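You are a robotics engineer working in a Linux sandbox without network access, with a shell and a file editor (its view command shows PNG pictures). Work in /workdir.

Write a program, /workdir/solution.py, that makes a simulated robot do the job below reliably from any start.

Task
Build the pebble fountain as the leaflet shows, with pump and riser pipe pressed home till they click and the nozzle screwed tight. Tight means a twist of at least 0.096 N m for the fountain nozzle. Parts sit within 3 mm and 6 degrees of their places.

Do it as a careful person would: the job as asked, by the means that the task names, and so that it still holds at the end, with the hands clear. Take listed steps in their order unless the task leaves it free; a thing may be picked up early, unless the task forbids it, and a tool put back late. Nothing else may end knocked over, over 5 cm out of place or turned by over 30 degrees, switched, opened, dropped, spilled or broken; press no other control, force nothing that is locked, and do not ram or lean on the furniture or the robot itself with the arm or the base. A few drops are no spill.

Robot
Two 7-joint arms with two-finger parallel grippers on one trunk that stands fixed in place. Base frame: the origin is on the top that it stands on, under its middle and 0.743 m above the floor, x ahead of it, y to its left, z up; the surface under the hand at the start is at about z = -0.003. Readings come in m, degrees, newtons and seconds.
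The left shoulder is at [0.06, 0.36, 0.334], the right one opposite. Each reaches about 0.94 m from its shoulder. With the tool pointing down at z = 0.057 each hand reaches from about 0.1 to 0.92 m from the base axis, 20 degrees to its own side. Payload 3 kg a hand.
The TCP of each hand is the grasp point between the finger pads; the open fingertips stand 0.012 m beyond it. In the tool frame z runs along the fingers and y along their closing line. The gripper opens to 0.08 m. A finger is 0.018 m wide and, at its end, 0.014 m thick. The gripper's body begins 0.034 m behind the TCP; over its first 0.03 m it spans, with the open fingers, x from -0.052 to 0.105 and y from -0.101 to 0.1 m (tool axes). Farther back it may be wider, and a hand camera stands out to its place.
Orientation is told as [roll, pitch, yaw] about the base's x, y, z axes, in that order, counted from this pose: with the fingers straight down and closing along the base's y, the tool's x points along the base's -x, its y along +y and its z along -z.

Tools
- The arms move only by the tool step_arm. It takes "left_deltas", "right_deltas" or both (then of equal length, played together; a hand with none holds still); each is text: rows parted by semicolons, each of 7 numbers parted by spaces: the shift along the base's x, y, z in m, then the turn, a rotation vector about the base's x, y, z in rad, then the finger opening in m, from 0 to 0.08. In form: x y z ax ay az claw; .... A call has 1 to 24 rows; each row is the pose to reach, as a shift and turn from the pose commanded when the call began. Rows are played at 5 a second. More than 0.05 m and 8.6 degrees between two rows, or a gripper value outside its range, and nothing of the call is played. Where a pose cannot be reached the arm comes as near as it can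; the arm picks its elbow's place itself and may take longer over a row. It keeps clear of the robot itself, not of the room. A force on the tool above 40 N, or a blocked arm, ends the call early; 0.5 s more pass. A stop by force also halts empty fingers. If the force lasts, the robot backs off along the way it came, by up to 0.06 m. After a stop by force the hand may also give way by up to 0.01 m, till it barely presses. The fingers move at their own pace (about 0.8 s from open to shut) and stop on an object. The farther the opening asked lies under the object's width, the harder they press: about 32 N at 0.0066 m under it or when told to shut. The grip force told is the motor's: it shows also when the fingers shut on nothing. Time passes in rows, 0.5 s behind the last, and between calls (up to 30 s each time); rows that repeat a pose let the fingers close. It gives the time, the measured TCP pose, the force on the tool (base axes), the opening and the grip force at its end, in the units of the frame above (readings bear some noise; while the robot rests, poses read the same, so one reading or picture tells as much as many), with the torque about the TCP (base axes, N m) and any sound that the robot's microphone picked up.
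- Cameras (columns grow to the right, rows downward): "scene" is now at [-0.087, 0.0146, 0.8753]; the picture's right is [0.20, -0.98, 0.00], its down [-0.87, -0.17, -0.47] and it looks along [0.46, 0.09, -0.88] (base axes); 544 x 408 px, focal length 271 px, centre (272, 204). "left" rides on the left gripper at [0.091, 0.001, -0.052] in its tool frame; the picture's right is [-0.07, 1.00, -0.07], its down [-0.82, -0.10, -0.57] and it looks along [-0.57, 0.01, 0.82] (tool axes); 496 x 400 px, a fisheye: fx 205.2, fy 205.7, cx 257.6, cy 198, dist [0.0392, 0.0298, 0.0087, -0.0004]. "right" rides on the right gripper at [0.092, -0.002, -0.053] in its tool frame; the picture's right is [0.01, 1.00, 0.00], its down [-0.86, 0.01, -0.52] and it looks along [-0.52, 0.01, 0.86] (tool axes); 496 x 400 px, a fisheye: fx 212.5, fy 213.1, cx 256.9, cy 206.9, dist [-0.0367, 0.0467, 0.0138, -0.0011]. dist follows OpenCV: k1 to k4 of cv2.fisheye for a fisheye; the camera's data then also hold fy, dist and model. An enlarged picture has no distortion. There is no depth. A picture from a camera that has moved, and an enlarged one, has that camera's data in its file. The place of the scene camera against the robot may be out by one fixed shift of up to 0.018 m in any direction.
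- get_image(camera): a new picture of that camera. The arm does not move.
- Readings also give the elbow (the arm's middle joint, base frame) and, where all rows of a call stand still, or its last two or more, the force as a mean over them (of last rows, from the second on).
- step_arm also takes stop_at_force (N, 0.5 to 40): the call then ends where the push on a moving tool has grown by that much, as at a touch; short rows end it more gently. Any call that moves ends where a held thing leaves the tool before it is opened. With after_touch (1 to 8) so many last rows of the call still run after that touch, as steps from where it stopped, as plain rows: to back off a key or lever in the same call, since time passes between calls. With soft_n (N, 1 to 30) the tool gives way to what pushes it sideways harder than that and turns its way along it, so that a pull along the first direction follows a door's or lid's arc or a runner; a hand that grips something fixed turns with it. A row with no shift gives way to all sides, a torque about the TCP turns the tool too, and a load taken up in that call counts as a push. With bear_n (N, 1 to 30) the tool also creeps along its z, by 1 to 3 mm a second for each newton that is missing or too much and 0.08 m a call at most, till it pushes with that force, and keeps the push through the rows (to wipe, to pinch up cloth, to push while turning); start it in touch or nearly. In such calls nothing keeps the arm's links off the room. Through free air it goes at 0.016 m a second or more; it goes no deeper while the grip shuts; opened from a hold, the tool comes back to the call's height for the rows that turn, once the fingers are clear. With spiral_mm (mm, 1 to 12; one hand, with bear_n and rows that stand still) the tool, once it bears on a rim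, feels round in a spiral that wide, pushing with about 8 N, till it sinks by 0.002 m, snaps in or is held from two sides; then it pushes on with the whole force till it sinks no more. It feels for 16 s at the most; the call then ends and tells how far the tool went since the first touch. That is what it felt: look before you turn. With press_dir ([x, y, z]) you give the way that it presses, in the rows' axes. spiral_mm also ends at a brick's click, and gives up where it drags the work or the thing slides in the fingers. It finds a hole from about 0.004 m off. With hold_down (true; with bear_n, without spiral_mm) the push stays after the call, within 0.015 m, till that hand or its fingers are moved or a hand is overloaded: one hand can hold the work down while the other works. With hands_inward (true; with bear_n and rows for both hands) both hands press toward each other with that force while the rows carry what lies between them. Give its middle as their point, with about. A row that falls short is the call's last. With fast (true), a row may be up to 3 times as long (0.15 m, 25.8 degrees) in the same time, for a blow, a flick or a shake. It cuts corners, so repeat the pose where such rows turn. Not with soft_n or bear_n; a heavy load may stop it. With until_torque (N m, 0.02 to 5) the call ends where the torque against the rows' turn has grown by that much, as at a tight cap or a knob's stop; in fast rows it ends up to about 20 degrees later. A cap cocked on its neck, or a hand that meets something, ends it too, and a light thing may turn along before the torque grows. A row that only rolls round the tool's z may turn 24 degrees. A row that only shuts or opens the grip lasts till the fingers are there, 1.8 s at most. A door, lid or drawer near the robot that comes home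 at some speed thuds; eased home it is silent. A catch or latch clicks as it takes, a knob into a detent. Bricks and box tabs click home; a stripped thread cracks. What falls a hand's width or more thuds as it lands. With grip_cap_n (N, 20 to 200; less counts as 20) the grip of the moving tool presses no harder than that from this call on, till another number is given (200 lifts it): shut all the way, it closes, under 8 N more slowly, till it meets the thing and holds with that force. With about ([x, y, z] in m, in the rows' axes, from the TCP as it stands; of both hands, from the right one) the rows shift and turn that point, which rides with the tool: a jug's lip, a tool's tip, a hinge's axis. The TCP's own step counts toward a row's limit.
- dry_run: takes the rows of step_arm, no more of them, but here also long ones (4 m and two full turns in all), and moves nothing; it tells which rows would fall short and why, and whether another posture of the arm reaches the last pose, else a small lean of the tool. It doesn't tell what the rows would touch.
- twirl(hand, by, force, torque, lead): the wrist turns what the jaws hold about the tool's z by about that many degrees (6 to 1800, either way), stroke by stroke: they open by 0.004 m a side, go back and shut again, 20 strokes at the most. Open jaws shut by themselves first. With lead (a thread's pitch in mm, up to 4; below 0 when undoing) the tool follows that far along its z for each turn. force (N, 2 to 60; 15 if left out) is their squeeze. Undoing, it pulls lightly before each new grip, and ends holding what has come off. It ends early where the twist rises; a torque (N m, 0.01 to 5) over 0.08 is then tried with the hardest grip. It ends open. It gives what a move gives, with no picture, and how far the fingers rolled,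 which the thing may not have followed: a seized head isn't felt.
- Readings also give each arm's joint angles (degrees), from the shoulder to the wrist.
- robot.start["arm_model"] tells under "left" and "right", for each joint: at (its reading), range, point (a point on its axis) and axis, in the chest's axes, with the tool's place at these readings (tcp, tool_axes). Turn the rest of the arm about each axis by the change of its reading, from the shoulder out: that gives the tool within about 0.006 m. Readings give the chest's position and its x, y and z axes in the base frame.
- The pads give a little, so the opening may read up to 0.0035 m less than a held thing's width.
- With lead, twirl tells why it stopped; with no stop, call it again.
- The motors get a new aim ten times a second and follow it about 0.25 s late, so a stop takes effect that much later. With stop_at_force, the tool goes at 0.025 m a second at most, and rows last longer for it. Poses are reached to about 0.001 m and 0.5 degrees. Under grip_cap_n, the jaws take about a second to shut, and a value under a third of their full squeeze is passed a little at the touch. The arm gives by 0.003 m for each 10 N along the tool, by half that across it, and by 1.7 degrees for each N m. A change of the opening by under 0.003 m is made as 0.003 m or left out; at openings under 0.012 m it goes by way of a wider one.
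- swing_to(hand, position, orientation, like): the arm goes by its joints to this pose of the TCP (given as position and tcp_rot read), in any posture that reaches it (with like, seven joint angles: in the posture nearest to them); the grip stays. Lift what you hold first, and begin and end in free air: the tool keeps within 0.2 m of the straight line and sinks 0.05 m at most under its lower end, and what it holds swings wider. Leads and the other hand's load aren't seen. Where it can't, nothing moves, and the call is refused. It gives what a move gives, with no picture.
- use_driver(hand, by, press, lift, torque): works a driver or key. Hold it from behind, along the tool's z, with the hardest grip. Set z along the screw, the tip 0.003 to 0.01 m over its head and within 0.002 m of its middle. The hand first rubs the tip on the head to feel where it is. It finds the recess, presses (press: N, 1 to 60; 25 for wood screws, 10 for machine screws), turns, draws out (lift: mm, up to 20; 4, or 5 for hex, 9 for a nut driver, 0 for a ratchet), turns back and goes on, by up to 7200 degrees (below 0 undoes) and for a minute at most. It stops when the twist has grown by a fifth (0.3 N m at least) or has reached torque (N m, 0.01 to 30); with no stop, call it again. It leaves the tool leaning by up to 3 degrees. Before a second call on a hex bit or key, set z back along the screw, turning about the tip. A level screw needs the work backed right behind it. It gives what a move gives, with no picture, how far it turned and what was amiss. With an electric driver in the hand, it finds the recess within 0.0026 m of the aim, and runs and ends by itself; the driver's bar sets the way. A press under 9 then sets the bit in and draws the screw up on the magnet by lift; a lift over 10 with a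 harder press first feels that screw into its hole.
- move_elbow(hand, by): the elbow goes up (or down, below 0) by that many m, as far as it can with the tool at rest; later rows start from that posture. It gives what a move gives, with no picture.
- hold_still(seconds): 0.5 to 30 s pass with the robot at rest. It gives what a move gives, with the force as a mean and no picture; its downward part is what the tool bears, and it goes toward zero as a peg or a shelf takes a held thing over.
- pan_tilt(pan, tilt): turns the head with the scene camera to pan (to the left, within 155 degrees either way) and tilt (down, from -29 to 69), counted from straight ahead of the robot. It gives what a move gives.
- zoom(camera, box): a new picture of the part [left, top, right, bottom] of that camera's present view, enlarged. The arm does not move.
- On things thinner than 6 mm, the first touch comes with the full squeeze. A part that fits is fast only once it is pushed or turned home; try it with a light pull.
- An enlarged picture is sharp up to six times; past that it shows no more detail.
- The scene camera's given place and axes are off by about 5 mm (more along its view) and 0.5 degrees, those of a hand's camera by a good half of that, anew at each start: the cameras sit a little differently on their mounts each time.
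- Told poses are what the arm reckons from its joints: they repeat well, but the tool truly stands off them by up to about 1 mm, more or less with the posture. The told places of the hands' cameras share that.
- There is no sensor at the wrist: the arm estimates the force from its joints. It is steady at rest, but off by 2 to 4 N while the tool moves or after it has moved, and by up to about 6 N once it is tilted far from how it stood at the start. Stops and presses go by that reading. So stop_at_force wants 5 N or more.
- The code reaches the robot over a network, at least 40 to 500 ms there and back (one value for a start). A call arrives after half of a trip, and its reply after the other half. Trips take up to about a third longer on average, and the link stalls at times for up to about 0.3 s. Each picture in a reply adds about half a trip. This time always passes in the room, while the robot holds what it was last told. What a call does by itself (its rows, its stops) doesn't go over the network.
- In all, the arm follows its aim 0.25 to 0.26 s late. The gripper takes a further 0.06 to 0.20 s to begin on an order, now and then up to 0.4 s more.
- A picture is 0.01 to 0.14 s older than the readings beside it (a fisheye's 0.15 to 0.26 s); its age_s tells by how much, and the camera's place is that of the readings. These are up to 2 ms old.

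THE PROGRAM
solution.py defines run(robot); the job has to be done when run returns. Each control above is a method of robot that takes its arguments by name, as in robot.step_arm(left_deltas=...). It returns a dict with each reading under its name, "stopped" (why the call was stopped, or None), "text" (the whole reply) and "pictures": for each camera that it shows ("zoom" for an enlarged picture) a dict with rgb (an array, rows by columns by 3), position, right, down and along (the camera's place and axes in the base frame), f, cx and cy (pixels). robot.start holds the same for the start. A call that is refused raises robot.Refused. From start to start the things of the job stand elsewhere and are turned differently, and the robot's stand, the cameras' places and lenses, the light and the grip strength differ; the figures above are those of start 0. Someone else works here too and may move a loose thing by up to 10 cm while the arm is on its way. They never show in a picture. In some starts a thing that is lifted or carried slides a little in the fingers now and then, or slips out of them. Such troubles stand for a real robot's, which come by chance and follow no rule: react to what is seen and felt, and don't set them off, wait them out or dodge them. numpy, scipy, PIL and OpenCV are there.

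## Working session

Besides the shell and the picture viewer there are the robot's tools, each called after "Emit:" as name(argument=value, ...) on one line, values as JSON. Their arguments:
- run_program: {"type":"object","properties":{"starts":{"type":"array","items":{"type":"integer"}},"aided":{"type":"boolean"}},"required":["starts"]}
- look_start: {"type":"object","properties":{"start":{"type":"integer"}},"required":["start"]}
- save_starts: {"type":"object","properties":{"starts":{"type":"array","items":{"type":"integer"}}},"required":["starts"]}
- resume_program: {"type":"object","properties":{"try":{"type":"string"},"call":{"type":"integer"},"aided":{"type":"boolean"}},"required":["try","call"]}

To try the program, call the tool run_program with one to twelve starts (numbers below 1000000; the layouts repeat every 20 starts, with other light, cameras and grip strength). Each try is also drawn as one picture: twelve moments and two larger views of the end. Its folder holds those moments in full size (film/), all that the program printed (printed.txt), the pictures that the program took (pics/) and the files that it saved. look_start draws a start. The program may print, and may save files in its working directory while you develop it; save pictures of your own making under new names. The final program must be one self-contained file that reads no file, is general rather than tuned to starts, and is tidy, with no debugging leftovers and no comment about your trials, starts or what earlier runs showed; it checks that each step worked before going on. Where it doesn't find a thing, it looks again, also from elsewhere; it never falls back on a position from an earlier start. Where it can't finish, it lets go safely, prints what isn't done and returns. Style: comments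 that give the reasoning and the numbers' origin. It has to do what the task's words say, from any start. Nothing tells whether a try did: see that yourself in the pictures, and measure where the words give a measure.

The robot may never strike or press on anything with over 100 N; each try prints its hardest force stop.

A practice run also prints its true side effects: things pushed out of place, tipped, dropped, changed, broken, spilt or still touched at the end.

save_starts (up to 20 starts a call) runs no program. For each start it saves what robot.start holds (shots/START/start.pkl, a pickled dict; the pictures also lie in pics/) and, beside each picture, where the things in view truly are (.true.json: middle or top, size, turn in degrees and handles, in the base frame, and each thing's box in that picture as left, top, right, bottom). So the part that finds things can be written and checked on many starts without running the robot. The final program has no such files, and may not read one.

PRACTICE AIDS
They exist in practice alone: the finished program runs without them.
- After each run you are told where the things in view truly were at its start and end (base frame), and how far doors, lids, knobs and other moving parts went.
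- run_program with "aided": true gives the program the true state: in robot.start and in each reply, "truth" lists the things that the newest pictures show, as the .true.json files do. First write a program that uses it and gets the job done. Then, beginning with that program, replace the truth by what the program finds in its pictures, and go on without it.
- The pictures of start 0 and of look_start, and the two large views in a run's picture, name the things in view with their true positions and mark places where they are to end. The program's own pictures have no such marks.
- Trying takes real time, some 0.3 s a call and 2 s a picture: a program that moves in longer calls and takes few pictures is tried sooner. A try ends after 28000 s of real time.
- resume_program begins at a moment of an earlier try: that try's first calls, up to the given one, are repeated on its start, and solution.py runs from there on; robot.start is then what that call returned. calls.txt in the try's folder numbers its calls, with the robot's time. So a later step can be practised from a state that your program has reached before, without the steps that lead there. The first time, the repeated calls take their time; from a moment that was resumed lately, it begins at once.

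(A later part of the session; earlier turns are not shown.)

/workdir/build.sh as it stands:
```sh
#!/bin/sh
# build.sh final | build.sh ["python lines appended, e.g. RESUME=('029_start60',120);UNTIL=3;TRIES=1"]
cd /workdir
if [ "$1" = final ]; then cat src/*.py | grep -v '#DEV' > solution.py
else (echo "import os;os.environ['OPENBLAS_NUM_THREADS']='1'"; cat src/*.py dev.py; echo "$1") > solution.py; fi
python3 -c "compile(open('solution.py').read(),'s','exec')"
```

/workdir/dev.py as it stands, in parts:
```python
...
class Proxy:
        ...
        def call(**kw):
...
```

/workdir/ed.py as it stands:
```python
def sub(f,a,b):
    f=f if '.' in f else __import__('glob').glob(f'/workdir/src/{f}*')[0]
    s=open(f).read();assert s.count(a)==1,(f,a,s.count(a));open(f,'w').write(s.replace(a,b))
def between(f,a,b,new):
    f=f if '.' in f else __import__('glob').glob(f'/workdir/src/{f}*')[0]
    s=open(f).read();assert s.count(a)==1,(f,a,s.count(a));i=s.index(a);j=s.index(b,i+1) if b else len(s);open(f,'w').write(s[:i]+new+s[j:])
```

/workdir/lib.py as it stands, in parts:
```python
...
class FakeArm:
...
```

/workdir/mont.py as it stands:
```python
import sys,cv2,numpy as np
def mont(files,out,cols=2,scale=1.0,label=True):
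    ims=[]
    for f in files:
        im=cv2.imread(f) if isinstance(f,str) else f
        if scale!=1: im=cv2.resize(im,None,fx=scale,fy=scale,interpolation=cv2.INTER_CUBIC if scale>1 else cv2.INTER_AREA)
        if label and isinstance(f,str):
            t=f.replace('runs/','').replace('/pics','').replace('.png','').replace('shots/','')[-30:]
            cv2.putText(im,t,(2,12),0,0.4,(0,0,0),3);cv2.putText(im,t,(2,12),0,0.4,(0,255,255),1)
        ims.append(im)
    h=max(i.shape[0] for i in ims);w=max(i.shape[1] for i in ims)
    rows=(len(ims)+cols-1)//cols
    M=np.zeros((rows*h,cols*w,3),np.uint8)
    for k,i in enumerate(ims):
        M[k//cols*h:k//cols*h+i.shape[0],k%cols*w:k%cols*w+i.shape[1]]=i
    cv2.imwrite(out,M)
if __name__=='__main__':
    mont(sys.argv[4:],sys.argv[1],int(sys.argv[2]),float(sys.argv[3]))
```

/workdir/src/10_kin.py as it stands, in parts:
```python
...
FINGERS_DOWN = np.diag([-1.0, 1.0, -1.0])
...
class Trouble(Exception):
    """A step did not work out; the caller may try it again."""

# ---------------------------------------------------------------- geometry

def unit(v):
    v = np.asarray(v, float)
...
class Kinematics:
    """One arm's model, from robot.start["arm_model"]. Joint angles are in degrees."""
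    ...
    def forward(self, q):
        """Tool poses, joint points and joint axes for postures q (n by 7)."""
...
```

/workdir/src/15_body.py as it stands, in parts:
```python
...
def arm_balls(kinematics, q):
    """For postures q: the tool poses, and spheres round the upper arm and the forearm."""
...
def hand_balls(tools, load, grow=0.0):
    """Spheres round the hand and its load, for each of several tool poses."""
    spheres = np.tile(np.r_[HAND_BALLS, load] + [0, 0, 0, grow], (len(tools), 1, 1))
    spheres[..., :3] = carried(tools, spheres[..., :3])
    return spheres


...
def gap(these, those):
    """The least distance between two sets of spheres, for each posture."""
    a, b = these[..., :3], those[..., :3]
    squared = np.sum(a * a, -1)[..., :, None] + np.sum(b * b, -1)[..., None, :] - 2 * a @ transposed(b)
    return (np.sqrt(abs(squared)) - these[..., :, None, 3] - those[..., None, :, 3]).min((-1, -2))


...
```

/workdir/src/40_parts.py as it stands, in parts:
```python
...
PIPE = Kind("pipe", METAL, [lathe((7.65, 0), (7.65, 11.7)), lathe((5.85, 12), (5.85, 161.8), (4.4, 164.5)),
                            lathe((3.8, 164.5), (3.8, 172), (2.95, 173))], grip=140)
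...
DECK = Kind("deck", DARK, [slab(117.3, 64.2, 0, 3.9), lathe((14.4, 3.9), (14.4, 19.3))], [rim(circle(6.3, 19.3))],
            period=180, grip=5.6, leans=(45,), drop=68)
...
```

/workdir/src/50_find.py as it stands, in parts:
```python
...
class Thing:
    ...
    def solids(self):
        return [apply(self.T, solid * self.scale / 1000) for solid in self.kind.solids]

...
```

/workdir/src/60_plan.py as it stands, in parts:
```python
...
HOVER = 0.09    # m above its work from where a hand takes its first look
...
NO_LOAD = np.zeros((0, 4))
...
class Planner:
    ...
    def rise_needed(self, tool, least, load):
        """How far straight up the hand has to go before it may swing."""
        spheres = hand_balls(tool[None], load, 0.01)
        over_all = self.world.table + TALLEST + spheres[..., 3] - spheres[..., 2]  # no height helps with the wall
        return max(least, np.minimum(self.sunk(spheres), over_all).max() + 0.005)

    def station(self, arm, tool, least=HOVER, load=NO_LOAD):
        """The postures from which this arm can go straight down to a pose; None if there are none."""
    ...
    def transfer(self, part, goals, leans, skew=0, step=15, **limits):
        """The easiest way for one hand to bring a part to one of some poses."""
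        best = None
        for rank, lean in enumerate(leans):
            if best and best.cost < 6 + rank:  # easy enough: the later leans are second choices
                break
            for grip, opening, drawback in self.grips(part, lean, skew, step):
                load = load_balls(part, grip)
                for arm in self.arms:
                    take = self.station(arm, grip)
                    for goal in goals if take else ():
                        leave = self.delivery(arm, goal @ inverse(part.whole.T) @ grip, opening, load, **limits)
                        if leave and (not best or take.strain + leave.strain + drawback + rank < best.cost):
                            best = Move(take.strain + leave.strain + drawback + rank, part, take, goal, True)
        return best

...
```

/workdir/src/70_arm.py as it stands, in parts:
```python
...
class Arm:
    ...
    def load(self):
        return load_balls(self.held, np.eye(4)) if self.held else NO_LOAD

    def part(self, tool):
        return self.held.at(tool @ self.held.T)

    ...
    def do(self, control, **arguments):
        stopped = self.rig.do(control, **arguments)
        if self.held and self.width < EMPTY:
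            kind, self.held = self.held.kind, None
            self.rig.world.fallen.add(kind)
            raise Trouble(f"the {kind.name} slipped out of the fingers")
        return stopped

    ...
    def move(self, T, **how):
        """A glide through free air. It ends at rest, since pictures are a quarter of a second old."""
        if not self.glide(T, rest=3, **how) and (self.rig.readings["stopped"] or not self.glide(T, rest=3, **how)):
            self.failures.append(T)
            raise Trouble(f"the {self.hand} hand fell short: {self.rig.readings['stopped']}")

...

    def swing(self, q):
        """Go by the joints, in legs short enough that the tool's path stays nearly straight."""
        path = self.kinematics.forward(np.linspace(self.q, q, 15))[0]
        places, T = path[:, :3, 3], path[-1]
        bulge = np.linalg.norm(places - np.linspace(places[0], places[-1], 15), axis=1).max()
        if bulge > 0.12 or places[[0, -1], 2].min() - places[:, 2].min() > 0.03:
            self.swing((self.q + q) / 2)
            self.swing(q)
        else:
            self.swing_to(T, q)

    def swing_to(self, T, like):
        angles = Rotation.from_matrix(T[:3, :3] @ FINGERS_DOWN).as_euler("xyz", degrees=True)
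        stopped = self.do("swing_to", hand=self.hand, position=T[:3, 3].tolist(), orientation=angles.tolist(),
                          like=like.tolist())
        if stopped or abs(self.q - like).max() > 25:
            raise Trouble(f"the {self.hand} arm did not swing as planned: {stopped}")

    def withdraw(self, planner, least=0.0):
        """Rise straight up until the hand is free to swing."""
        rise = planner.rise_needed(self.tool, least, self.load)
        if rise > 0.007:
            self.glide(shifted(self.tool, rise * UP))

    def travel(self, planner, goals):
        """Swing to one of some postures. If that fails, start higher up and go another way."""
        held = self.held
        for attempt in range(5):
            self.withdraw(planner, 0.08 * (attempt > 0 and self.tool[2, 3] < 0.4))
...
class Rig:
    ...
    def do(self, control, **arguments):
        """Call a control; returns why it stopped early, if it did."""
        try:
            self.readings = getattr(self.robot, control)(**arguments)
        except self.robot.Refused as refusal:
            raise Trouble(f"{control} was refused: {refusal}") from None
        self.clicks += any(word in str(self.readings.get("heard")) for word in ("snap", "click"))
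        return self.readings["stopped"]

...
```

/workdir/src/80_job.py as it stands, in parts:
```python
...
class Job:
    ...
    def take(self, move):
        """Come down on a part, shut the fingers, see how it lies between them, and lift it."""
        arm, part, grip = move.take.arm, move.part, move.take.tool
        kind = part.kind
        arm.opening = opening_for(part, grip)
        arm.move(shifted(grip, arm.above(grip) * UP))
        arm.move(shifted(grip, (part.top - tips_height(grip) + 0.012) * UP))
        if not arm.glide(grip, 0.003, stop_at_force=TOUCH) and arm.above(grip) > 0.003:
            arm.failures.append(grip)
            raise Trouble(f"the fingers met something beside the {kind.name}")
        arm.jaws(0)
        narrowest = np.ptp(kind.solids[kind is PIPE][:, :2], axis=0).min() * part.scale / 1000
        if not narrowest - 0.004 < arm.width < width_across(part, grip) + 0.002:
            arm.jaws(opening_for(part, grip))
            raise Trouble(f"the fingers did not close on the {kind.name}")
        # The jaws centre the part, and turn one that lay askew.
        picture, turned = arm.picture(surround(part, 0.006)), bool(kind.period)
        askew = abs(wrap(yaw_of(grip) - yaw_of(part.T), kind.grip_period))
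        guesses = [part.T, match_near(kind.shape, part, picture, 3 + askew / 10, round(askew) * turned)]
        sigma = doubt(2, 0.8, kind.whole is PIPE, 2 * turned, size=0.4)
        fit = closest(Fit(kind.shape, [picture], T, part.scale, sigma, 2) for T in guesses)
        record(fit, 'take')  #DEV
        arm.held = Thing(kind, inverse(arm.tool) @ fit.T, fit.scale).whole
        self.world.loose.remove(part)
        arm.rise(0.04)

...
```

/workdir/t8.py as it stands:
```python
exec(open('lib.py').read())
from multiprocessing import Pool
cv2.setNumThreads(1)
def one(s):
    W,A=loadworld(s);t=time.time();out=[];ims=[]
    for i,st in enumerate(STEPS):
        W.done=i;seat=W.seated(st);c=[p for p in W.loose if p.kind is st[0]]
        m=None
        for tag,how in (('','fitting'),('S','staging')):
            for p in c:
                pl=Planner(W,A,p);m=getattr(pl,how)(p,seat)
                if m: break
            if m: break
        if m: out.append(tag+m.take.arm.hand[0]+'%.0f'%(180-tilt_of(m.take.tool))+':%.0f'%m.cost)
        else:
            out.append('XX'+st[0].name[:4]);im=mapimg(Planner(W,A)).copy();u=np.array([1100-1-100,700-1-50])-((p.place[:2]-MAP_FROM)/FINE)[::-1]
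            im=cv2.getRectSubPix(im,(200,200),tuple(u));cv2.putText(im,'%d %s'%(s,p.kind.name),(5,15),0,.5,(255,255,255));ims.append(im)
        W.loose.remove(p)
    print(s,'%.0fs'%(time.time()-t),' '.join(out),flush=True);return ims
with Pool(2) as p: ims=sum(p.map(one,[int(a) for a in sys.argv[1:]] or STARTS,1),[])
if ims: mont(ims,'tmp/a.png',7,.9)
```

```bash
cd /workdir && cat > tmp/e.py <<'EOF'
from ed import *
sub('80','''        narrowest = np.ptp(kind.solids[kind is PIPE][:, :2], axis=0).min() * part.scale / 1000
''','''        narrowest = np.ptp(kind.solids[kind in (PIPE, DECK)][:, :2], axis=0).min() * part.scale / 1000
''')
EOF
./py tmp/e.py; grep -h REFUSED runs/036*/log.txt | cut -c1-200 | awk '{$2="";$3="";$4="";$5="";$6="";$7="";$8="";$9="";$10="";print}' | head -50; grep -c REFUSED runs/036*/log.txt; cat lg.sh
```

```text
92          left [[-62.1, 6.1, 124.6, 160.7, 159.0, -32.7, -18.9]] [-25.5, 19.9, 58.5, 138.6, 83.8, -6.2, -10.1]
94          left [[-77.5, 5.1, 139.0, 160.4, 161.9, -32.8, -22.7]] [-54.9, 13.0, 85.2, 136.8, 106.8, 4.2, -14.8]
96          left [[-90.7, 4.7, 151.5, 160.2, 163.9, -32.8, -25.4]] [-31.0, 4.6, 35.7, 129.3, 78.8, 41.4, -6.8]
98          left [[-90.6, 4.7, 151.4, 160.2, 163.8, -32.8, -25.3]] [-63.4, 9.5, 96.6, 139.1, 92.3, 6.6, -7.9]
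99          left [[-90.6, 4.7, 151.4, 160.2, 163.8, -32.8, -25.3]] [-41.5, 19.2, 73.4, 137.7, 90.9, -4.9, -33.8]
101          left [[-90.6, 4.9, 151.4, 160.2, 163.8, -33.0, -25.3]] [-41.5, 19.3, 73.4, 137.7, 90.9, -5.0, -33.8]
103          left [[-90.8, 5.7, 151.3, 160.7, 163.4, -32.9, -25.1]] [-53.3, -2.9, 78.5, 147.8, 92.1, 12.5, -11.7]
105          left [[-90.8, 5.6, 151.3, 160.7, 163.4, -32.9, -25.1]] [-58.6, -8.8, 92.3, 143.5, 86.7, 8.1, -8.8]
107          left [[-90.6, 6.0, 151.9, 161.0, 162.5, -32.9, -23.6]] [-58.7, -0.3, 87.0, 150.3, 89.0, 2.5, -24.7]
108          left [[-90.6, 6.0, 151.9, 161.0, 162.5, -32.9, -23.6]] [-63.1, 11.1, 95.5, 134.3, 80.3, 10.6, -40.3]
110          left [[-90.6, 6.0, 151.9, 160.9, 162.6, -32.9, -23.6]] [-63.1, 11.1, 95.5, 134.3, 80.4, 10.6, -40.3]
112          left [[-96.3, 5.9, 157.2, 160.9, 163.5, -32.9, -24.8]] [-59.3, 6.2, 81.3, 139.8, 90.3, 33.3, -14.8]
114          left [[-96.2, 6.4, 156.9, 161.2, 163.4, -32.6, -24.9]] [-67.7, 3.5, 99.6, 139.1, 61.9, 19.6, -27.3]
116          left [[-96.2, 6.6, 156.9, 161.1, 163.4, -32.8, -24.9]] [-54.5, -7.6, 88.4, 141.1, 88.9, 24.1, -31.7]
210          right [[-27.3, 7.2, 74.0, 142.5, -25.4, 47.4, 16.2]] [-66.9, -33.7, 141.8, 126.0, 0.3, 28.3, 94.2]
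runs/036_start66/log.txt:0
runs/036_start67/log.txt:14
runs/036_start68/log.txt:1
#!/bin/sh
# lg.sh RUN_START(e.g. 033*61) [from-step [to-step]] : compact log
f=$(ls -d /workdir/runs/$1)/log.txt
awk -v a=${2:-0} -v b=${3:-99} '/^== step/{s=$3} s>=a && s<=b' $f | grep -E "^  fit|==|  in |STOP|REFUSED|heard|rolled|push|^!!" | grep -v "_hold " | sed -e 's/stopped in row//; s/(.* hand): the force on the tool changed.*//; s/ seen [0-9.]*//; s/ clo [0-9.]*//; s/^  fit [0-9]*_\([0-9a-z_]*\) [a-z ]* sup/\1/; s/  */ /g' | awk '{k=$1; sub(/^[0-9]*_/,"",k); if(!(k=="measure_seat" && k==p)) print; p=k}' | cut -c1-${W:-140}
```

```bash
cd /workdir && awk '$1>=78 && $1<=96' runs/036_start67/log.txt | cut -c1-170; cat > tmp/q.py <<'EOF'
exec(open('lib.py').read())
D=pickle.load(open(sorted(glob.glob('runs/036_start67/s*.pkl'))[0],'rb'))
K=Kinematics(D['start'],'left');print(K.low,K.high)
a=FakeArm(D['start'],'left')
q0=np.array([-62.1, 6.1, 124.6, 160.7, 159.0, -32.7, -18.9]);q1=np.array([-25.5, 19.9, 58.5, 138.6, 83.8, -6.2, -10.1])
for q in np.linspace(q0,q1,6):
    T,u,f=arm_balls(K,q);h=hand_balls(T,NO_LOAD);print(q,T[0,:3,3],T[0,:3,2],1000*np.r_[gap(h,u),gap(h,a.stand),gap(f,a.stand),gap(f[:,5:],u),gap(np.concatenate([u,f],1),a.neighbours)])
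K=Kinematics(D['start'],'right');a=FakeArm(D['start'],'right')
for q in np.linspace([-27.3, 7.2, 74.0, 142.5, -25.4, 47.4, 16.2],[-66.9, -33.7, 141.8, 126.0, 0.3, 28.3, 94.2],6):
    T,u,f=arm_balls(K,q);h=hand_balls(T,NO_LOAD);print(q,T[0,:3,3],T[0,:3,2],1000*np.r_[gap(h,u),gap(h,a.stand),gap(f,a.stand),gap(f[:,5:],u),gap(np.concatenate([u,f],1),a.neighbours)])
EOF
./py tmp/q.py
```

```text
79 133 swing_to<swing<swing<travel<visit l [510.7 134.7 254.2] F [1.5, 0.3, 0.8] w 0.08  
80 136 swing_to<swing<swing<travel<visit l [186.6 227.9 113.8] F [1.6, -1.1, 0.7] w 0.08  
81 138 play<glide<move<visit l [188.4 226.8 113.6] F [0.3, -0.9, 1.2] w 0.08  
83 140 play<glide<move l [187.4 227.5 113.5] F [-0.6, 0.1, 0.7] w 0.08  
85 142 play<glide<move<take l [185.8 226.5 113.3] F [1.5, -0.4, 0.4] w 0.051  
86 144 play<glide<move<take l [185.8 226.2  60.9] F [-0.7, -1.4, 0.2] w 0.051  
87 148 play<glide<take l [185.6 226.1  23.6] F [-0.6, -0.5, 1.0] w 0.051  
88 150 play<jaws<take l [185.5 226.6  23.9] F [1.3, -2.2, 2.6] w 0.0432  
90 152 play<glide<move<rise l [185.4 226.4  63.8] F [0.6, -0.9, -1.1] w 0.0432  
91 159 play<glide<withdraw<travel l [185.6 226.2 143.3] F [-0.8, -2.4, -1.5] w 0.0432  
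92 swing_to REFUSED it found no way there; nothing moved left [[-62.1, 6.1, 124.6, 160.7, 159.0, -32.7, -18.9]] [-25.5, 19.9, 58.5, 138.6, 83.8, -6.2, -10.1]
93 161 play<glide<withdraw<travel l [185.6 226.3 146. ] F [0.9, -1.0, -2.4] w 0.0432  {'left hand out of reach, approached as far as the arm can': 'row 1 (row 1: joint 5,
94 swing_to REFUSED it found no way there; nothing moved left [[-77.5, 5.1, 139.0, 160.4, 161.9, -32.8, -22.7]] [-54.9, 13.0, 85.2, 136.8, 106.8, 4.2, -14.8]
95 162 play<glide<withdraw<travel l [185.6 226.2 147.8] F [0.3, -1.3, -2.1] w 0.0432  {'left hand out of reach, approached as far as the arm can': 'row 1 (row 1: joint 5,
96 swing_to REFUSED it found no way there; nothing moved left [[-90.7, 4.7, 151.5, 160.2, 163.9, -32.8, -25.4]] [-31.0, 4.6, 35.7, 129.3, 78.8, 41.4, -6.8]
[-164.  -99. -164.    6. -164.  -33. -209.] [164.  99. 164. 174. 164. 179. 119.]
[-62.1   6.1 124.6 160.7 159.  -32.7 -18.9] [0.19 0.23 0.14] [ 0.03  0.17 -0.98] [ 21.8   34.47  70.33  33.11 108.12]
[-54.78   8.86 111.38 156.28 143.96 -27.4  -17.14] [0.26 0.19 0.15] [ 0.15  0.01 -0.99] [ 50.34  84.59 122.77  64.72 147.06]
[-47.46  11.62  98.16 151.86 128.92 -22.1  -15.38] [0.34 0.16 0.15] [ 0.24 -0.13 -0.96] [ 97.6  136.67 159.24  84.84 191.58]
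[-40.14  14.38  84.94 147.44 113.88 -16.8  -13.62] [0.41 0.14 0.16] [ 0.31 -0.25 -0.92] [154.6  191.64 166.12  86.98 240.37]
[-32.82  17.14  71.72 143.02  98.84 -11.5  -11.86] [0.47 0.14 0.16] [ 0.35 -0.34 -0.87] [215.4  246.12 173.17 101.14 241.49]
[-25.5  19.9  58.5 138.6  83.8  -6.2 -10.1] [0.53 0.14 0.15] [ 0.37 -0.39 -0.84] [276.27 297.86 185.41 127.24 235.42]
[-27.3   7.2  74.  142.5 -25.4  47.4  16.2] [ 0.37 -0.06  0.16] [ 0.04 -0.25 -0.97] [223.06 259.63 228.3  149.48 233.59]
[-35.22  -0.98  87.56 139.2  -20.26  43.58  31.8 ] [0.38 0.   0.21] [ 0.19 -0.17 -0.97] [249.58 295.39 248.93 170.84 193.3 ]
[-43.14  -9.16 101.12 135.9  -15.12  39.76  47.4 ] [0.36 0.06 0.22] [ 0.3  -0.12 -0.95] [294.12 338.   252.76 189.88 144.21]
[-51.06 -17.34 114.68 132.6   -9.98  35.94  63.  ] [0.33 0.1  0.2 ] [ 0.36 -0.09 -0.93] [309.65 355.74 248.83 200.87  95.52]
[-58.98 -25.52 128.24 129.3   -4.84  32.12  78.6 ] [0.29 0.14 0.15] [ 0.37 -0.08 -0.92] [333.64 363.18 243.56 211.53  50.08]
[-66.9 -33.7 141.8 126.    0.3  28.3  94.2] [0.25 0.16 0.07] [ 0.33 -0.09 -0.94] [370.47 366.71 237.37 220.9   19.57]
```

```bash
cd /workdir && cat > tmp/e.py <<'EOF'
from ed import *
between('70','    def swing(self, q):','    def withdraw','''    def swing(self, q):
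        """Go by the joints, in legs short enough that the tool's path stays nearly straight."""
        path = self.kinematics.forward(np.linspace(self.q, q, 15))[0]
        places, T = path[:, :3, 3], path[-1]
        bulge = np.linalg.norm(places - np.linspace(places[0], places[-1], 15), axis=1).max()
        if bulge < 0.12 and places[[0, -1], 2].min() - places[:, 2].min() < 0.03 and self.swing_to(T, q):
            return
        if abs(q - self.q).max() < 20:  # the robot refuses to swing close to its own body, but it will glide there
            self.move(T)
        else:
            self.swing((self.q + q) / 2)
            self.swing(q)
        if abs(q - self.q).max() > 15:
            raise Trouble(f"the {self.hand} arm strays from its way")

    def swing_to(self, T, like):
        """Tells whether the robot agreed."""
        angles = Rotation.from_matrix(T[:3, :3] @ FINGERS_DOWN).as_euler("xyz", degrees=True)
        try:
            stopped = self.do("swing_to", hand=self.hand, position=T[:3, 3].tolist(), orientation=angles.tolist(),
                              like=like.tolist())
        except self.rig.robot.Refused:
            return False
        if stopped or abs(self.q - like).max() > 25:
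            raise Trouble(f"the {self.hand} arm did not swing as planned: {stopped}")
        return True

''')
sub('70','''        try:
            self.readings = getattr(self.robot, control)(**arguments)
        except self.robot.Refused as refusal:
            raise Trouble(f"{control} was refused: {refusal}") from None
''','''        try:
            self.readings = getattr(self.robot, control)(**arguments)
        except self.robot.Refused as refusal:
            raise Refusal(f"{control} was refused: {refusal}") from None
''')
sub('70','except self.rig.robot.Refused:','except Refusal:')
sub('10','''

# ---------------------------------------------------------------- geometry''','''

class Refusal(Trouble):
    """The robot would not do a call."""


# ---------------------------------------------------------------- geometry''')
sub('60','take = self.station(arm, grip)','take = self.station(arm, grip, HOVER, load)')
EOF
./py tmp/e.py; cat > tmp/q.py <<'EOF'
import re,glob
EOF
./py t8.py 44 45 52 58 59; ./build.sh "TRIES=3"
```

```text
45 10s r0:5 r0:14 Sr45:17 l0:4 XXdeck l45:8 l45:10 r45:5 l45:4 r45:5 l45:4 r45:9 l45:4 l45:5 l45:4 r45:6 l45:8 l45:5 Sr0:12
52 15s l0:6 Sl45:20 Sl10:12 l0:6 l45:8 Sl10:24 l45:5 r45:5 l45:4 Sl20:21 l45:5 l45:5 r45:5 l45:5 l45:4 l45:6 l45:5 l45:6 l45:5
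44 28s r0:9 l0:11 Sr20:17 l0:8 XXdeck r45:7 l45:15 r45:7 l45:4 l45:6 l45:5 Sl20:33 Sl10:26 Sl20:18 l45:4 l45:5 r20:11 r20:6 r20:11
58 16s r0:5 r0:5 l0:5 l0:4 l45:7 r45:8 l45:6 Sl45:30 l45:4 Sl30:26 l20:6 r45:6 l45:7 r45:6 l45:4 l45:5 Sl20:14 l45:4 r45:5
59 15s r0:4 r0:4 Sr20:13 l0:4 l45:7 r45:16 l45:5 r45:5 l45:4 r20:8 l45:4 l45:4 l45:5 Sl20:20 r0:6 r45:6 l45:4 r45:5 l45:5
```

```bash
cd /workdir && cat > tmp/e.py <<'EOF'
from ed import *
sub('60','take = self.station(arm, grip, HOVER, load)','take = self.station(arm, grip, self.rise_needed(grip, HOVER, load))')
EOF
./py tmp/e.py; ./py t8.py 44 45 52 58 56 53; ./build.sh "TRIES=3"
```

```text
45 11s r0:5 r0:14 Sr45:17 l0:4 l45:7 l45:8 l45:10 r45:5 l45:4 r45:5 l45:4 r45:9 l45:4 l45:5 l45:4 r45:6 l45:5 l45:5 Sr0:12
44 16s r0:9 l0:11 Sr20:17 l0:8 r45:9 r45:7 l45:15 r45:7 l45:4 l45:6 l45:5 l45:9 Sl10:26 Sl20:18 l45:4 l45:5 r20:11 r20:6 r20:11
52 15s l0:6 Sl45:20 Sl10:12 l0:6 l45:8 Sl10:24 l45:5 r45:5 l45:4 Sl20:21 l45:5 l45:5 r45:5 l45:5 l45:4 l45:6 l45:5 l45:6 l45:5
58 13s r0:5 r0:5 l0:5 l0:4 l45:7 r45:8 l45:6 Sl45:29 l45:4 l45:6 l20:6 r45:6 l45:7 r45:6 l45:4 l45:5 Sl20:14 l45:4 r45:5
56 14s r0:5 r0:11 l0:5 l0:5 r45:8 Sr10:26 l45:5 r45:15 l45:5 r45:6 r45:4 r45:6 l45:4 r45:6 r45:5 l20:7 r45:5 r45:5 r45:5
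53 14s r0:6 r0:10 Sl20:18 l0:5 l45:9 l45:9 l45:5 Sl30:25 l45:5 Sl0:16 l20:6 r45:5 r45:7 r45:5 l45:4 r45:6 l45:5 r45:6 Sr0:9
```

Emit:
run_program(starts=[66,67,68,69])

```text
start 66: the program ran to its end; ended at 716 s after 440 calls; force stops 0; side effects: none; picture: runs/037_start66/film.png
truly, at the start (base frame, m): fountain basin middle [0.374, 0.134, 0.021], turned -96.0 degrees; filter cartridge middle [0.243, 0.005, 0.007], turned -112.0 degrees; filter cartridge middle [0.244, 0.065, 0.007], turned -40.0 degrees; fountain deck middle [0.264, 0.456, 0.001], turned 17.0 degrees; candle cup middle [0.467, -0.162, -0.003], turned -90.0 degrees; tea light middle [0.493, -0.294, -0.001], turned 89.0 degrees; candle cup middle [0.227, -0.218, -0.003], turned -104.0 degrees; tea light middle [0.456, -0.232, -0.001], turned 121.0 degrees; grey pebble middle [0.317, -0.084, 0.0], turned -36.0 degrees; spacer ring middle [0.646, 0.506, -0.003], turned -24.0 degrees; red pebble middle [0.325, -0.207, 0.0], turned -109.0 degrees; spacer ring middle [0.679, 0.359, -0.003], turned -18.0 degrees; white pebble middle [0.12, 0.04, -0.001], turned -132.0 degrees; spacer ring middle [0.447, 0.339, 0.006], turned -121.0 degrees; black pebble middle [0.32, -0.344, -0.001], turned 148.0 degrees; spacer ring middle [0.513, 0.193, -0.003], turned 154.0 degrees
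truly, at the end (base frame, m): fountain basin middle [0.374, 0.133, 0.021], turned -96.0 degrees; fountain deck middle [0.373, 0.133, 0.051], turned -96.0 degrees; candle cup middle [0.467, -0.162, -0.003], turned -90.0 degrees; tea light middle [0.493, -0.294, -0.001], turned 89.0 degrees; candle cup middle [0.227, -0.218, -0.003], turned -104.0 degrees; tea light middle [0.456, -0.232, -0.001], turned 121.0 degrees; grey pebble middle [0.317, -0.084, 0.0], turned -36.0 degrees; red pebble middle [0.325, -0.207, 0.0], turned -109.0 degrees; spacer ring middle [0.679, 0.359, -0.003], turned -18.0 degrees; white pebble middle [0.12, 0.04, -0.001], turned -132.0 degrees; spacer ring middle [0.447, 0.339, 0.006], turned -121.0 degrees; black pebble middle [0.32, -0.344, -0.001], turned 148.0 degrees; spacer ring middle [0.513, 0.193, -0.003], turned 154.0 degrees; yellow pebble middle [0.527, 0.134, -0.001], turned -6.0 degrees; riser pipe middle [0.374, 0.133, 0.112], turned 21.0 degrees
the deck does not sit right
the deck does not sit right
the deck does not sit right
Not done: deck, grey pebble, ring, red pebble, ring, white pebble, ring, black pebble, ring, yellow pebble, nozzle, cup, cup, tea light, tea light
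steps 5 calls 440 real 502 cpu 98 MB 456

start 67: the program ran to its end; ended at 1001 s after 555 calls; force stops 0; side effects: none; picture: runs/037_start67/film.png
truly, at the start (base frame, m): fountain basin middle [0.375, 0.102, 0.027], turned -88.0 degrees; filter cartridge middle [0.526, 0.213, 0.012], turned 159.0 degrees; filter cartridge middle [0.506, 0.118, 0.012], turned 140.0 degrees; fountain deck middle [0.347, 0.456, 0.005], turned -88.0 degrees; candle cup middle [0.405, -0.194, 0.002], turned -96.0 degrees; tea light middle [0.257, 0.036, 0.003], turned -87.0 degrees; candle cup middle [0.39, -0.315, 0.002], turned 94.0 degrees; tea light middle [0.299, -0.344, 0.003], turned 63.0 degrees; grey pebble middle [0.099, -0.174, 0.004], turned 128.0 degrees; spacer ring middle [0.579, 0.112, 0.001], turned -95.0 degrees; red pebble middle [0.26, -0.136, 0.004], turned -143.0 degrees; spacer ring middle [0.521, 0.028, 0.001], turned -33.0 degrees; white pebble middle [0.22, -0.254, 0.004], turned 45.0 degrees; spacer ring middle [0.499, 0.534, 0.001], turned -146.0 degrees; black pebble middle [0.107, -0.072, 0.004], turned 51.0 degrees; spacer ring middle [0.471, 0.493, 0.011], turned -158.0 degrees
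truly, at the end (base frame, m): fountain basin middle [0.375, 0.102, 0.027], turned -88.0 degrees; fountain deck middle [0.376, 0.102, 0.059], turned -88.0 degrees; candle cup middle [0.405, -0.194, 0.002], turned -96.0 degrees; tea light middle [0.257, 0.036, 0.003], turned -87.0 degrees; candle cup middle [0.39, -0.315, 0.002], turned 94.0 degrees; tea light middle [0.299, -0.344, 0.003], turned 63.0 degrees; grey pebble middle [0.099, -0.174, 0.004], turned 128.0 degrees; spacer ring middle [0.579, 0.112, 0.001], turned -95.0 degrees; red pebble middle [0.26, -0.136, 0.004], turned -143.0 degrees; spacer ring middle [0.521, 0.028, 0.001], turned -33.0 degrees; white pebble middle [0.22, -0.254, 0.004], turned 45.0 degrees; black pebble middle [0.107, -0.072, 0.004], turned 51.0 degrees; yellow pebble middle [0.508, -0.096, 0.003], turned 56.0 degrees; riser pipe middle [0.375, 0.102, 0.124], turned -137.0 degrees; fountain nozzle middle [0.612, 0.218, 0.007], turned 147.0 degrees
the pump slipped out of the fingers
the deck does not sit right
the deck does not sit right
the deck does not sit right
Not done: deck, grey pebble, ring, red pebble, ring, white pebble, ring, black pebble, ring, yellow pebble, nozzle, cup, cup, tea light, tea light
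steps 5 calls 555 real 730 cpu 157 MB 437

start 68: the program ran to its end; ended at 1460 s after 854 calls; force stops 0; side effects: none; picture: runs/037_start68/film.png
truly, at the start (base frame, m): fountain basin middle [0.41, 0.115, 0.026], turned -106.0 degrees; filter cartridge middle [0.271, -0.083, 0.011], turned 108.0 degrees; filter cartridge middle [0.187, 0.28, 0.011], turned 65.0 degrees; fountain deck middle [0.238, 0.52, 0.004], turned 81.0 degrees; candle cup middle [0.417, -0.08, 0.0], turned 173.0 degrees; tea light middle [0.405, -0.207, 0.002], turned -169.0 degrees; candle cup middle [0.497, -0.12, 0.0], turned 26.0 degrees; tea light middle [0.385, -0.326, 0.002], turned 112.0 degrees; grey pebble middle [0.286, -0.274, 0.003], turned -109.0 degrees; spacer ring middle [0.349, 0.296, 0.0], turned -160.0 degrees; red pebble middle [0.533, 0.067, 0.003], turned 38.0 degrees; spacer ring middle [0.466, 0.46, 0.01], turned -32.0 degrees; white pebble middle [0.094, 0.094, 0.002], turned 51.0 degrees; spacer ring middle [0.734, 0.317, 0.0], turned 177.0 degrees; black pebble middle [0.183, -0.246, 0.002], turned -162.0 degrees; spacer ring middle [0.636, 0.248, 0.0], turned -50.0 degrees
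truly, at the end (base frame, m): fountain basin middle [0.41, 0.115, 0.026], turned -106.0 degrees; fountain deck middle [0.41, 0.115, 0.057], turned 74.0 degrees; candle cup middle [0.417, -0.08, 0.0], turned 173.0 degrees; tea light middle [0.405, -0.207, 0.002], turned -169.0 degrees; candle cup middle [0.497, -0.12, 0.0], turned 26.0 degrees; tea light middle [0.385, -0.326, 0.002], turned 112.0 degrees; grey pebble middle [0.41, 0.114, 0.076], turned -105.0 degrees; spacer ring middle [0.349, 0.296, 0.0], turned -160.0 degrees; red pebble middle [0.533, 0.067, 0.003], turned 38.0 degrees; spacer ring middle [0.211, 0.045, 0.0], turned -150.0 degrees; white pebble middle [0.094, 0.094, 0.002], turned 51.0 degrees; spacer ring middle [0.734, 0.317, 0.0], turned 177.0 degrees; black pebble middle [0.183, -0.246, 0.002], turned -162.0 degrees; spacer ring middle [0.599, 0.287, 0.0], turned 106.0 degrees; yellow pebble middle [0.13, -0.06, 0.002], turned 166.0 degrees; riser pipe middle [0.41, 0.115, 0.122], turned 49.0 degrees
the deck does not sit right
the ring does not go into its seat
the ring does not go into its seat
the ring does not go into its seat
Not done: ring, red pebble, ring, white pebble, ring, black pebble, ring, yellow pebble, nozzle, cup, cup, tea light, tea light
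steps 6 calls 854 real 1174 cpu 159 MB 434

start 69: the program ran to its end; ended at 1426 s after 958 calls; force stops 0; side effects: none; picture: runs/037_start69/film.png
truly, at the start (base frame, m): fountain basin middle [0.406, 0.021, 0.022], turned -105.0 degrees; filter cartridge middle [0.106, 0.16, 0.008], turned 121.0 degrees; filter cartridge middle [0.36, -0.15, 0.008], turned 174.0 degrees; fountain deck middle [0.325, 0.361, 0.001], turned 100.0 degrees; candle cup middle [0.422, -0.19, -0.002], turned 154.0 degrees; tea light middle [0.249, -0.446, -0.001], turned -108.0 degrees; candle cup middle [0.503, -0.344, -0.002], turned -28.0 degrees; tea light middle [0.449, -0.273, -0.001], turned 76.0 degrees; grey pebble middle [0.383, -0.381, 0.0], turned 89.0 degrees; spacer ring middle [0.649, 0.107, -0.003], turned -14.0 degrees; red pebble middle [0.099, -0.122, 0.0], turned 120.0 degrees; spacer ring middle [0.722, 0.259, -0.003], turned 169.0 degrees; white pebble middle [0.514, -0.171, 0.0], turned -119.0 degrees; spacer ring middle [0.538, 0.114, -0.003], turned -40.0 degrees; black pebble middle [0.24, -0.307, 0.0], turned 84.0 degrees; spacer ring middle [0.365, 0.203, -0.003], turned 64.0 degrees
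truly, at the end (base frame, m): fountain basin middle [0.406, 0.021, 0.022], turned -105.0 degrees; fountain deck middle [0.405, 0.021, 0.053], turned 75.0 degrees; candle cup middle [0.422, -0.19, -0.002], turned 154.0 degrees; tea light middle [0.249, -0.446, -0.001], turned -108.0 degrees; candle cup middle [0.503, -0.344, -0.002], turned -28.0 degrees; tea light middle [0.449, -0.273, -0.001], turned 76.0 degrees; grey pebble middle [0.406, 0.02, 0.072], turned -105.0 degrees; spacer ring middle [0.649, 0.107, -0.003], turned -14.0 degrees; red pebble middle [0.406, 0.019, 0.101], turned -81.0 degrees; spacer ring middle [0.211, 0.022, -0.003], turned -105.0 degrees; white pebble middle [0.514, -0.171, 0.0], turned -119.0 degrees; spacer ring middle [0.406, 0.02, 0.086], turned -71.0 degrees; black pebble middle [0.24, -0.307, 0.0], turned 84.0 degrees; spacer ring middle [0.365, 0.203, -0.003], turned 64.0 degrees; yellow pebble middle [0.219, -0.181, -0.001], turned 124.0 degrees; riser pipe middle [0.406, 0.021, 0.117], turned 71.0 degrees
the right arm strays from its way
the ring does not go into its seat
the ring does not go into its seat
the ring does not go into its seat
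Not done: ring, white pebble, ring, black pebble, ring, yellow pebble, nozzle, cup, cup, tea light, tea light
steps 8 calls 958 real 1199 cpu 167 MB 439
```

```bash
cd /workdir && for s in 66 67 68 69; do echo S$s; grep -E "^  in |_lie " runs/037_start$s/log.txt | cut -c1-150 | sed 's/  */ /g' | head -24; done
```

```text
S66
 in pump: left 0.4 short 0.0 depth 8.0 off [1.11 0.58 0.39] err [0.46 0.56] [ 0.2 -0.02 0.08]
 in filter: left -0.7 short 0.0 depth 8.0 off [ 1. 0.57 -0.05] err [0.14 0.11] [ 0.1 -0.01 0.1 ]
 in filter: left -1.1 short 0.0 depth 8.0 off [ 0.43 -0.58 0.15] err [0.24 0.46] [-0.01 -0.1 0.17]
 in pipe: left 2.7 short 0.0 depth 9.6 off [-1.29 -1.77 -2.29] err [ 0. -0.16] [-0.04 0.16 0. ]
 in deck: left 38.1 short 38.5 depth 152.9 off [-1.14 -1.92 -1.57] err [0.17 0.18] [0.04 0.02 0.33]
 fit 04_023_lie deck sup 0.73/0.46 mv [ 0.5 0.7 10.6 0.4] at [372.9 133.2 52.9] -94.8 sc 0.960
 in lie [ 0.27 -0.25 10.65] 0.38
 fit 04_024_lie deck sup 0.90/0.66 mv [-0. 0.3 0.1 0.2] at [372. 133.1 52.3] -95.0 sc 0.960
 in lie [-0.42 -0.31 10.13] 0.16
 fit 04_025_lie deck sup 0.75/0.49 mv [-0.4 0.3 10.3 -0.2] at [371.9 133.5 52.8] -95.3 sc 0.960
 in lie [-0.75 0.1 10.31] -0.17
 fit 04_026_lie deck sup 0.88/0.56 mv [ 0.3 0.3 -1.6 -0. ] at [372.7 132.6 50.5] -95.2 sc 0.960
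 in lie [-0.11 -0.9 8.35] -0.03
 fit 04_027_lie deck sup 0.78/0.52 mv [-0.3 0.9 7.2 -0. ] at [372.3 132.9 49.6] -95.2 sc 0.960
 in lie [-0.28 -0.31 7.19] -0.00
 fit 04_028_lie deck sup 0.85/0.51 mv [ 0.5 -0.1 -1.8 0. ] at [372.4 132.6 50.1] -95.1 sc 0.960
 in lie [-0.09 -0.88 8.25] 0.04
 fit 04_029_lie deck sup 0.86/0.53 mv [ 0.1 -0.8 -1.8 0. ] at [372.3 132.4 50.3] -95.1 sc 0.960
 in lie [-0.12 -0.83 8.16] 0.05
 fit 04_030_lie deck sup 0.80/0.52 mv [1. 0.1 1.8 0. ] at [372.5 133.1 49.1] -95.2 sc 0.960
 in lie [ 0. -0.26 6.75] 0.02
 fit 04_031_lie deck sup 0.85/0.50 mv [-0.5 -0.1 3.2 -0.1] at [372.5 132.6 50.4] -95.2 sc 0.960
 in lie [-0.12 -0.93 8.17] -0.07
 fit 04_032_lie deck sup 0.75/0.53 mv [-0.2 -0.9 6.9 -0. ] at [372.2 133.3 49.5] -95.2 sc 0.960
S67
 in pump: left 0.2 short 0.0 depth 8.0 off [ 0.43 0.14 -0.02] err [0.02 0.11] [-0.31 -0.1 -0.07]
 in filter: left 1.9 short 0.0 depth 8.0 off [-0.12 -0.03 -0.39] err [0.44 0.08] [0.3 0.01 0.08]
 in filter: left -1.3 short 0.0 depth 8.0 off [-0.02 0.13 0.53] err [ 0.04 -0.15] [0.01 0.1 0.04]
 in pipe: left 0.7 short 0.0 depth 10.2 off [-0.04 0.18 -0.12] err [ 0.39 -0.09] [-0.1 0.23 0.1 ]
 in deck: left 56.4 short 56.6 depth 162.6 off [0.12 0.38 0.06] err [ 0.12 -0.21] [ 0.23 0.15 -0. ]
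 fit 04_027_lie deck sup 0.73/0.54 mv [ 0.6 -0.3 1.9 0.2] at [375.6 100.6 62.7] -90.1 sc 1.021
 in lie [ 0.23 -0.72 11.89] -1.85
 fit 04_028_lie deck sup 0.74/0.47 mv [ 0.1 -0.3 0.4 0.3] at [375.9 100.7 61.1] -90.0 sc 1.021
 in lie [ 0.25 -0.52 10.42] -1.74
 fit 04_029_lie deck sup 0.72/0.48 mv [ 0.7 -1.2 4.6 0.1] at [375.5 101.4 60.1] -90.2 sc 1.021
 in lie [ 0.12 -0.2 9.57] -1.86
 fit 04_030_lie deck sup 0.65/0.52 mv [-0. -0.4 2.1 -0.8] at [375.9 100.3 62.8] -89.1 sc 1.021
 in lie [ 0.57 -0.96 12.1 ] -0.76
 fit 04_031_lie deck sup 0.66/0.46 mv [ 0.3 -0.2 9.8 -1.3] at [376.4 100.9 60.4] -89.6 sc 1.021
 in lie [ 0.73 -0.37 9.82] -1.28
 fit 04_032_lie deck sup 0.76/0.51 mv [ 0.6 0.9 -0.5 0.8] at [375.9 101.5 60.2] -89.3 sc 1.021
 in lie [ 0.58 -0.05 9.53] -1.23
 fit 04_033_lie deck sup 0.73/0.50 mv [-0.2 -0.9 6.4 0. ] at [375.9 99.9 62. ] -88.3 sc 1.021
 in lie [ 0.65 -1.06 11.38] 0.00
 fit 04_034_lie deck sup 0.86/0.59 mv [-1.1 0.6 7.4 0. ] at [374.2 101.9 57.6] -88.2 sc 1.021
 in lie [-0.9 0.02 7.43] 0.03
 fit 04_035_lie deck sup 0.84/0.65 mv [-0.9 0. 7.6 -0. ] at [374.8 101.1 58.3] -88.3 sc 1.021
 in lie [-0.31 -0.19 7.6 ] -0.01
 fit 04_036_lie deck sup 0.85/0.57 mv [-1.1 0.3 7.3 0. ] at [374.3 101.6 57.6] -88.2 sc 1.021
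S68
 in pump: left 0.1 short 0.0 depth 8.0 off [-0.19 -0.01 -0.3 ] err [0.18 0.58] [-0.12 -0.07 -0.07]
 in filter: left 0.2 short 0.0 depth 8.0 off [-0.12 -0.2 -0.36] err [0.12 0.05] [-0.17 0.15 0.27]
 in filter: left -1.0 short 0.0 depth 8.0 off [-0.25 -0.18 -0.09] err [ 0.26 -0.03] [ 0.1 -0.03 -0.31]
 in pipe: left 0.6 short 0.0 depth 10.2 off [-0.16 -0.05 -0.04] err [0.32 0.1 ] [0.21 0.12 0. ]
 in deck: left 56.2 short 56.8 depth 162.4 off [ 0.58 -0.18 -0.6 ] err [ 0.04 -0.14] [0.14 0.1 0.02]
 fit 04_025_lie deck sup 0.80/0.64 mv [ 0.6 0.6 -3.4 0.1] at [408.5 115.1 55.2] -105.3 sc 1.019
 in lie [-0.76 0.01 6.55] 0.07
 fit 04_026_lie deck sup 0.76/0.55 mv [-0.6 1.2 -3.4 -0. ] at [408.9 115. 55.1] -105.4 sc 1.019
 in lie [-0.65 0.19 6.59] -0.04
 fit 04_027_lie deck sup 0.90/0.76 mv [ 0.4 0.9 -3.1 0. ] at [408.8 115.2 55.6] -105.4 sc 1.019
 in lie [-0.59 0.09 6.93] 0.01
 fit 04_028_lie deck sup 0.76/0.57 mv [-0.8 1.3 -3.5 -0.1] at [408.8 114.9 55.1] -105.4 sc 1.019
 in lie [-0.6 0.11 6.48] -0.08
 fit 04_029_lie deck sup 0.85/0.68 mv [ 0.3 0.7 -3. -0. ] at [408.8 115.1 55.5] -105.4 sc 1.019
 in lie [-0.51 0.11 7.02] -0.01
 fit 04_030_lie deck sup 0.86/0.65 mv [-0.8 1.3 -3.5 -0. ] at [408.9 114.6 55. ] -105.4 sc 1.019
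 in lie [-0.83 -0.15 6.5 ] -0.03
 fit 04_031_lie deck sup 0.87/0.66 mv [-0.4 1.1 6.5 -0. ] at [408.9 114.7 55.2] -105.4 sc 1.019
 in lie [-0.8 -0.1 6.5] -0.01
 fit 04_032_lie deck sup 0.82/0.61 mv [-0.3 1.7 -3.3 -0.1] at [409. 115.1 55.4] -105.4 sc 1.019
 in lie [-0.66 0.09 6.74] -0.06
 fit 04_033_lie deck sup 0.78/0.51 mv [-0.8 0.7 -6. -0. ] at [409.2 114. 52.5] -105.4 sc 1.019
 in lie [-0.41 -0.93 3.97] -0.02
 in grey pebble: left 40.8 short 40.8 depth 142.4 off [ 0.02 0.29 -0.66] err [0.29 0.14] [0.28 0.29 0.06]
S69
 in pump: left 0.1 short 0.0 depth 8.0 off [ 0.54 -0.74 -0.11] err [-0.1 0.19] [ 0.19 -0.05 0.26]
 in filter: left -1.2 short 0.0 depth 8.0 off [-0.43 -0.98 0. ] err [-0.25 0.64] [-0.11 -0.39 -0.15]
 in filter: left -1.2 short 0.0 depth 8.0 off [-0.26 -1.08 -0.17] err [-0.25 0.3 ] [ 0.04 -0.22 0.01]
 in pipe: left 0.5 short 0.0 depth 10.0 off [0.14 0.31 0.53] err [-0.08 -0.14] [-0.04 0.22 0. ]
 in deck: left 53.9 short 53.4 depth 158.8 off [ 1.18 -0.49 1.7 ] err [ 0.14 -0. ] [-0. -0. 0.37]
 fit 04_027_lie deck sup 0.81/0.54 mv [ 0.1 -0.1 0.5 -0.2] at [405.4 20.1 56.3] -105.6 sc 0.997
 in lie [ 0.54 -0.68 10.46] -0.15
 fit 04_028_lie deck sup 0.80/0.53 mv [0.3 0.3 3.2 0. ] at [404.9 22. 48.8] -105.5 sc 0.997
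 in lie [0.26 1.3 3.19] 0.01
 in grey pebble: left 37.9 short 38.2 depth 139.3 off [-0.31 -1.04 -0.98] err [ 0.12 -0.19] [0.2 0.14 0.03]
 fit 05_033_lie grey pebble sup 0.90/0.69 mv [-0.7 1.6 -7.8 -2. ] at [404.8 21.6 61.3] -105.3 sc 0.997
 in lie [ 0.33 0.63 -2.77] -0.02
 in ring: left 19.7 short 19.9 depth 122.4 off [0.58 0.08 0.37] err [ 0.11 -0.13] [-0.04 -0.31 -0.03]
 in red pebble: left 9.9 short 10.6 depth 110.8 off [-0.95 0.33 -0.38] err [-0.41 0.05] [-0.21 0.03 -0.03]
 fit 07_045_lie red pebble sup 0.77/0.51 mv [-0.2 -0.1 -8.5 -2.3] at [404.8 20.1 95.5] -80.7 sc 0.997
 in lie [ 0.45 -0.65 1.55] -0.25
 in ring: left 75.7 short 0.0 depth 93.4 off [ 0.42 -1.26 0.71] err [-1.02 -1.18] [ 0.01 -0.13 -0. ]
 in ring: left 75.0 short 0.0 depth 93.4 off [ 0.57 -1.38 0.13] err [-0.6 -1.07] [ 0.12 0.33 -0.11]
 in ring: left 82.9 short 0.0 depth 93.4 off [ 0.46 -1.22 0.2 ] err [-0.48 -0.36] [-0.17 -0.04 -0.23]
 in ring: left 74.1 short 0.0 depth 93.4 off [ 0.37 -1.23 0.72] err [ 0.06 -0.22] [-0.18 -0.09 0.1 ]
 in ring: left 73.5 short 0.0 depth 93.4 off [ 0.52 -1.32 1.31] err [ 0.82 -1.18] [-0.38 -0.04 -0.08]
 in ring: left 80.8 short 0.0 depth 93.4 off [ 0.44 -1.25 0.3 ] err [-0.15 -1.12] [ 0.24 -0.02 -0.12]
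 in ring: left 91.8 short 0.0 depth 93.4 off [ 0.45 -1.29 -0.05] err [ 0.65 -0.05] [ 0.23 -0.08 0. ]
 in ring: left 74.5 short 0.0 depth 93.4 off [ 0.54 -1.24 0.27] err [0.59 0.54] [ 0.03 -0.03 0.12]
```

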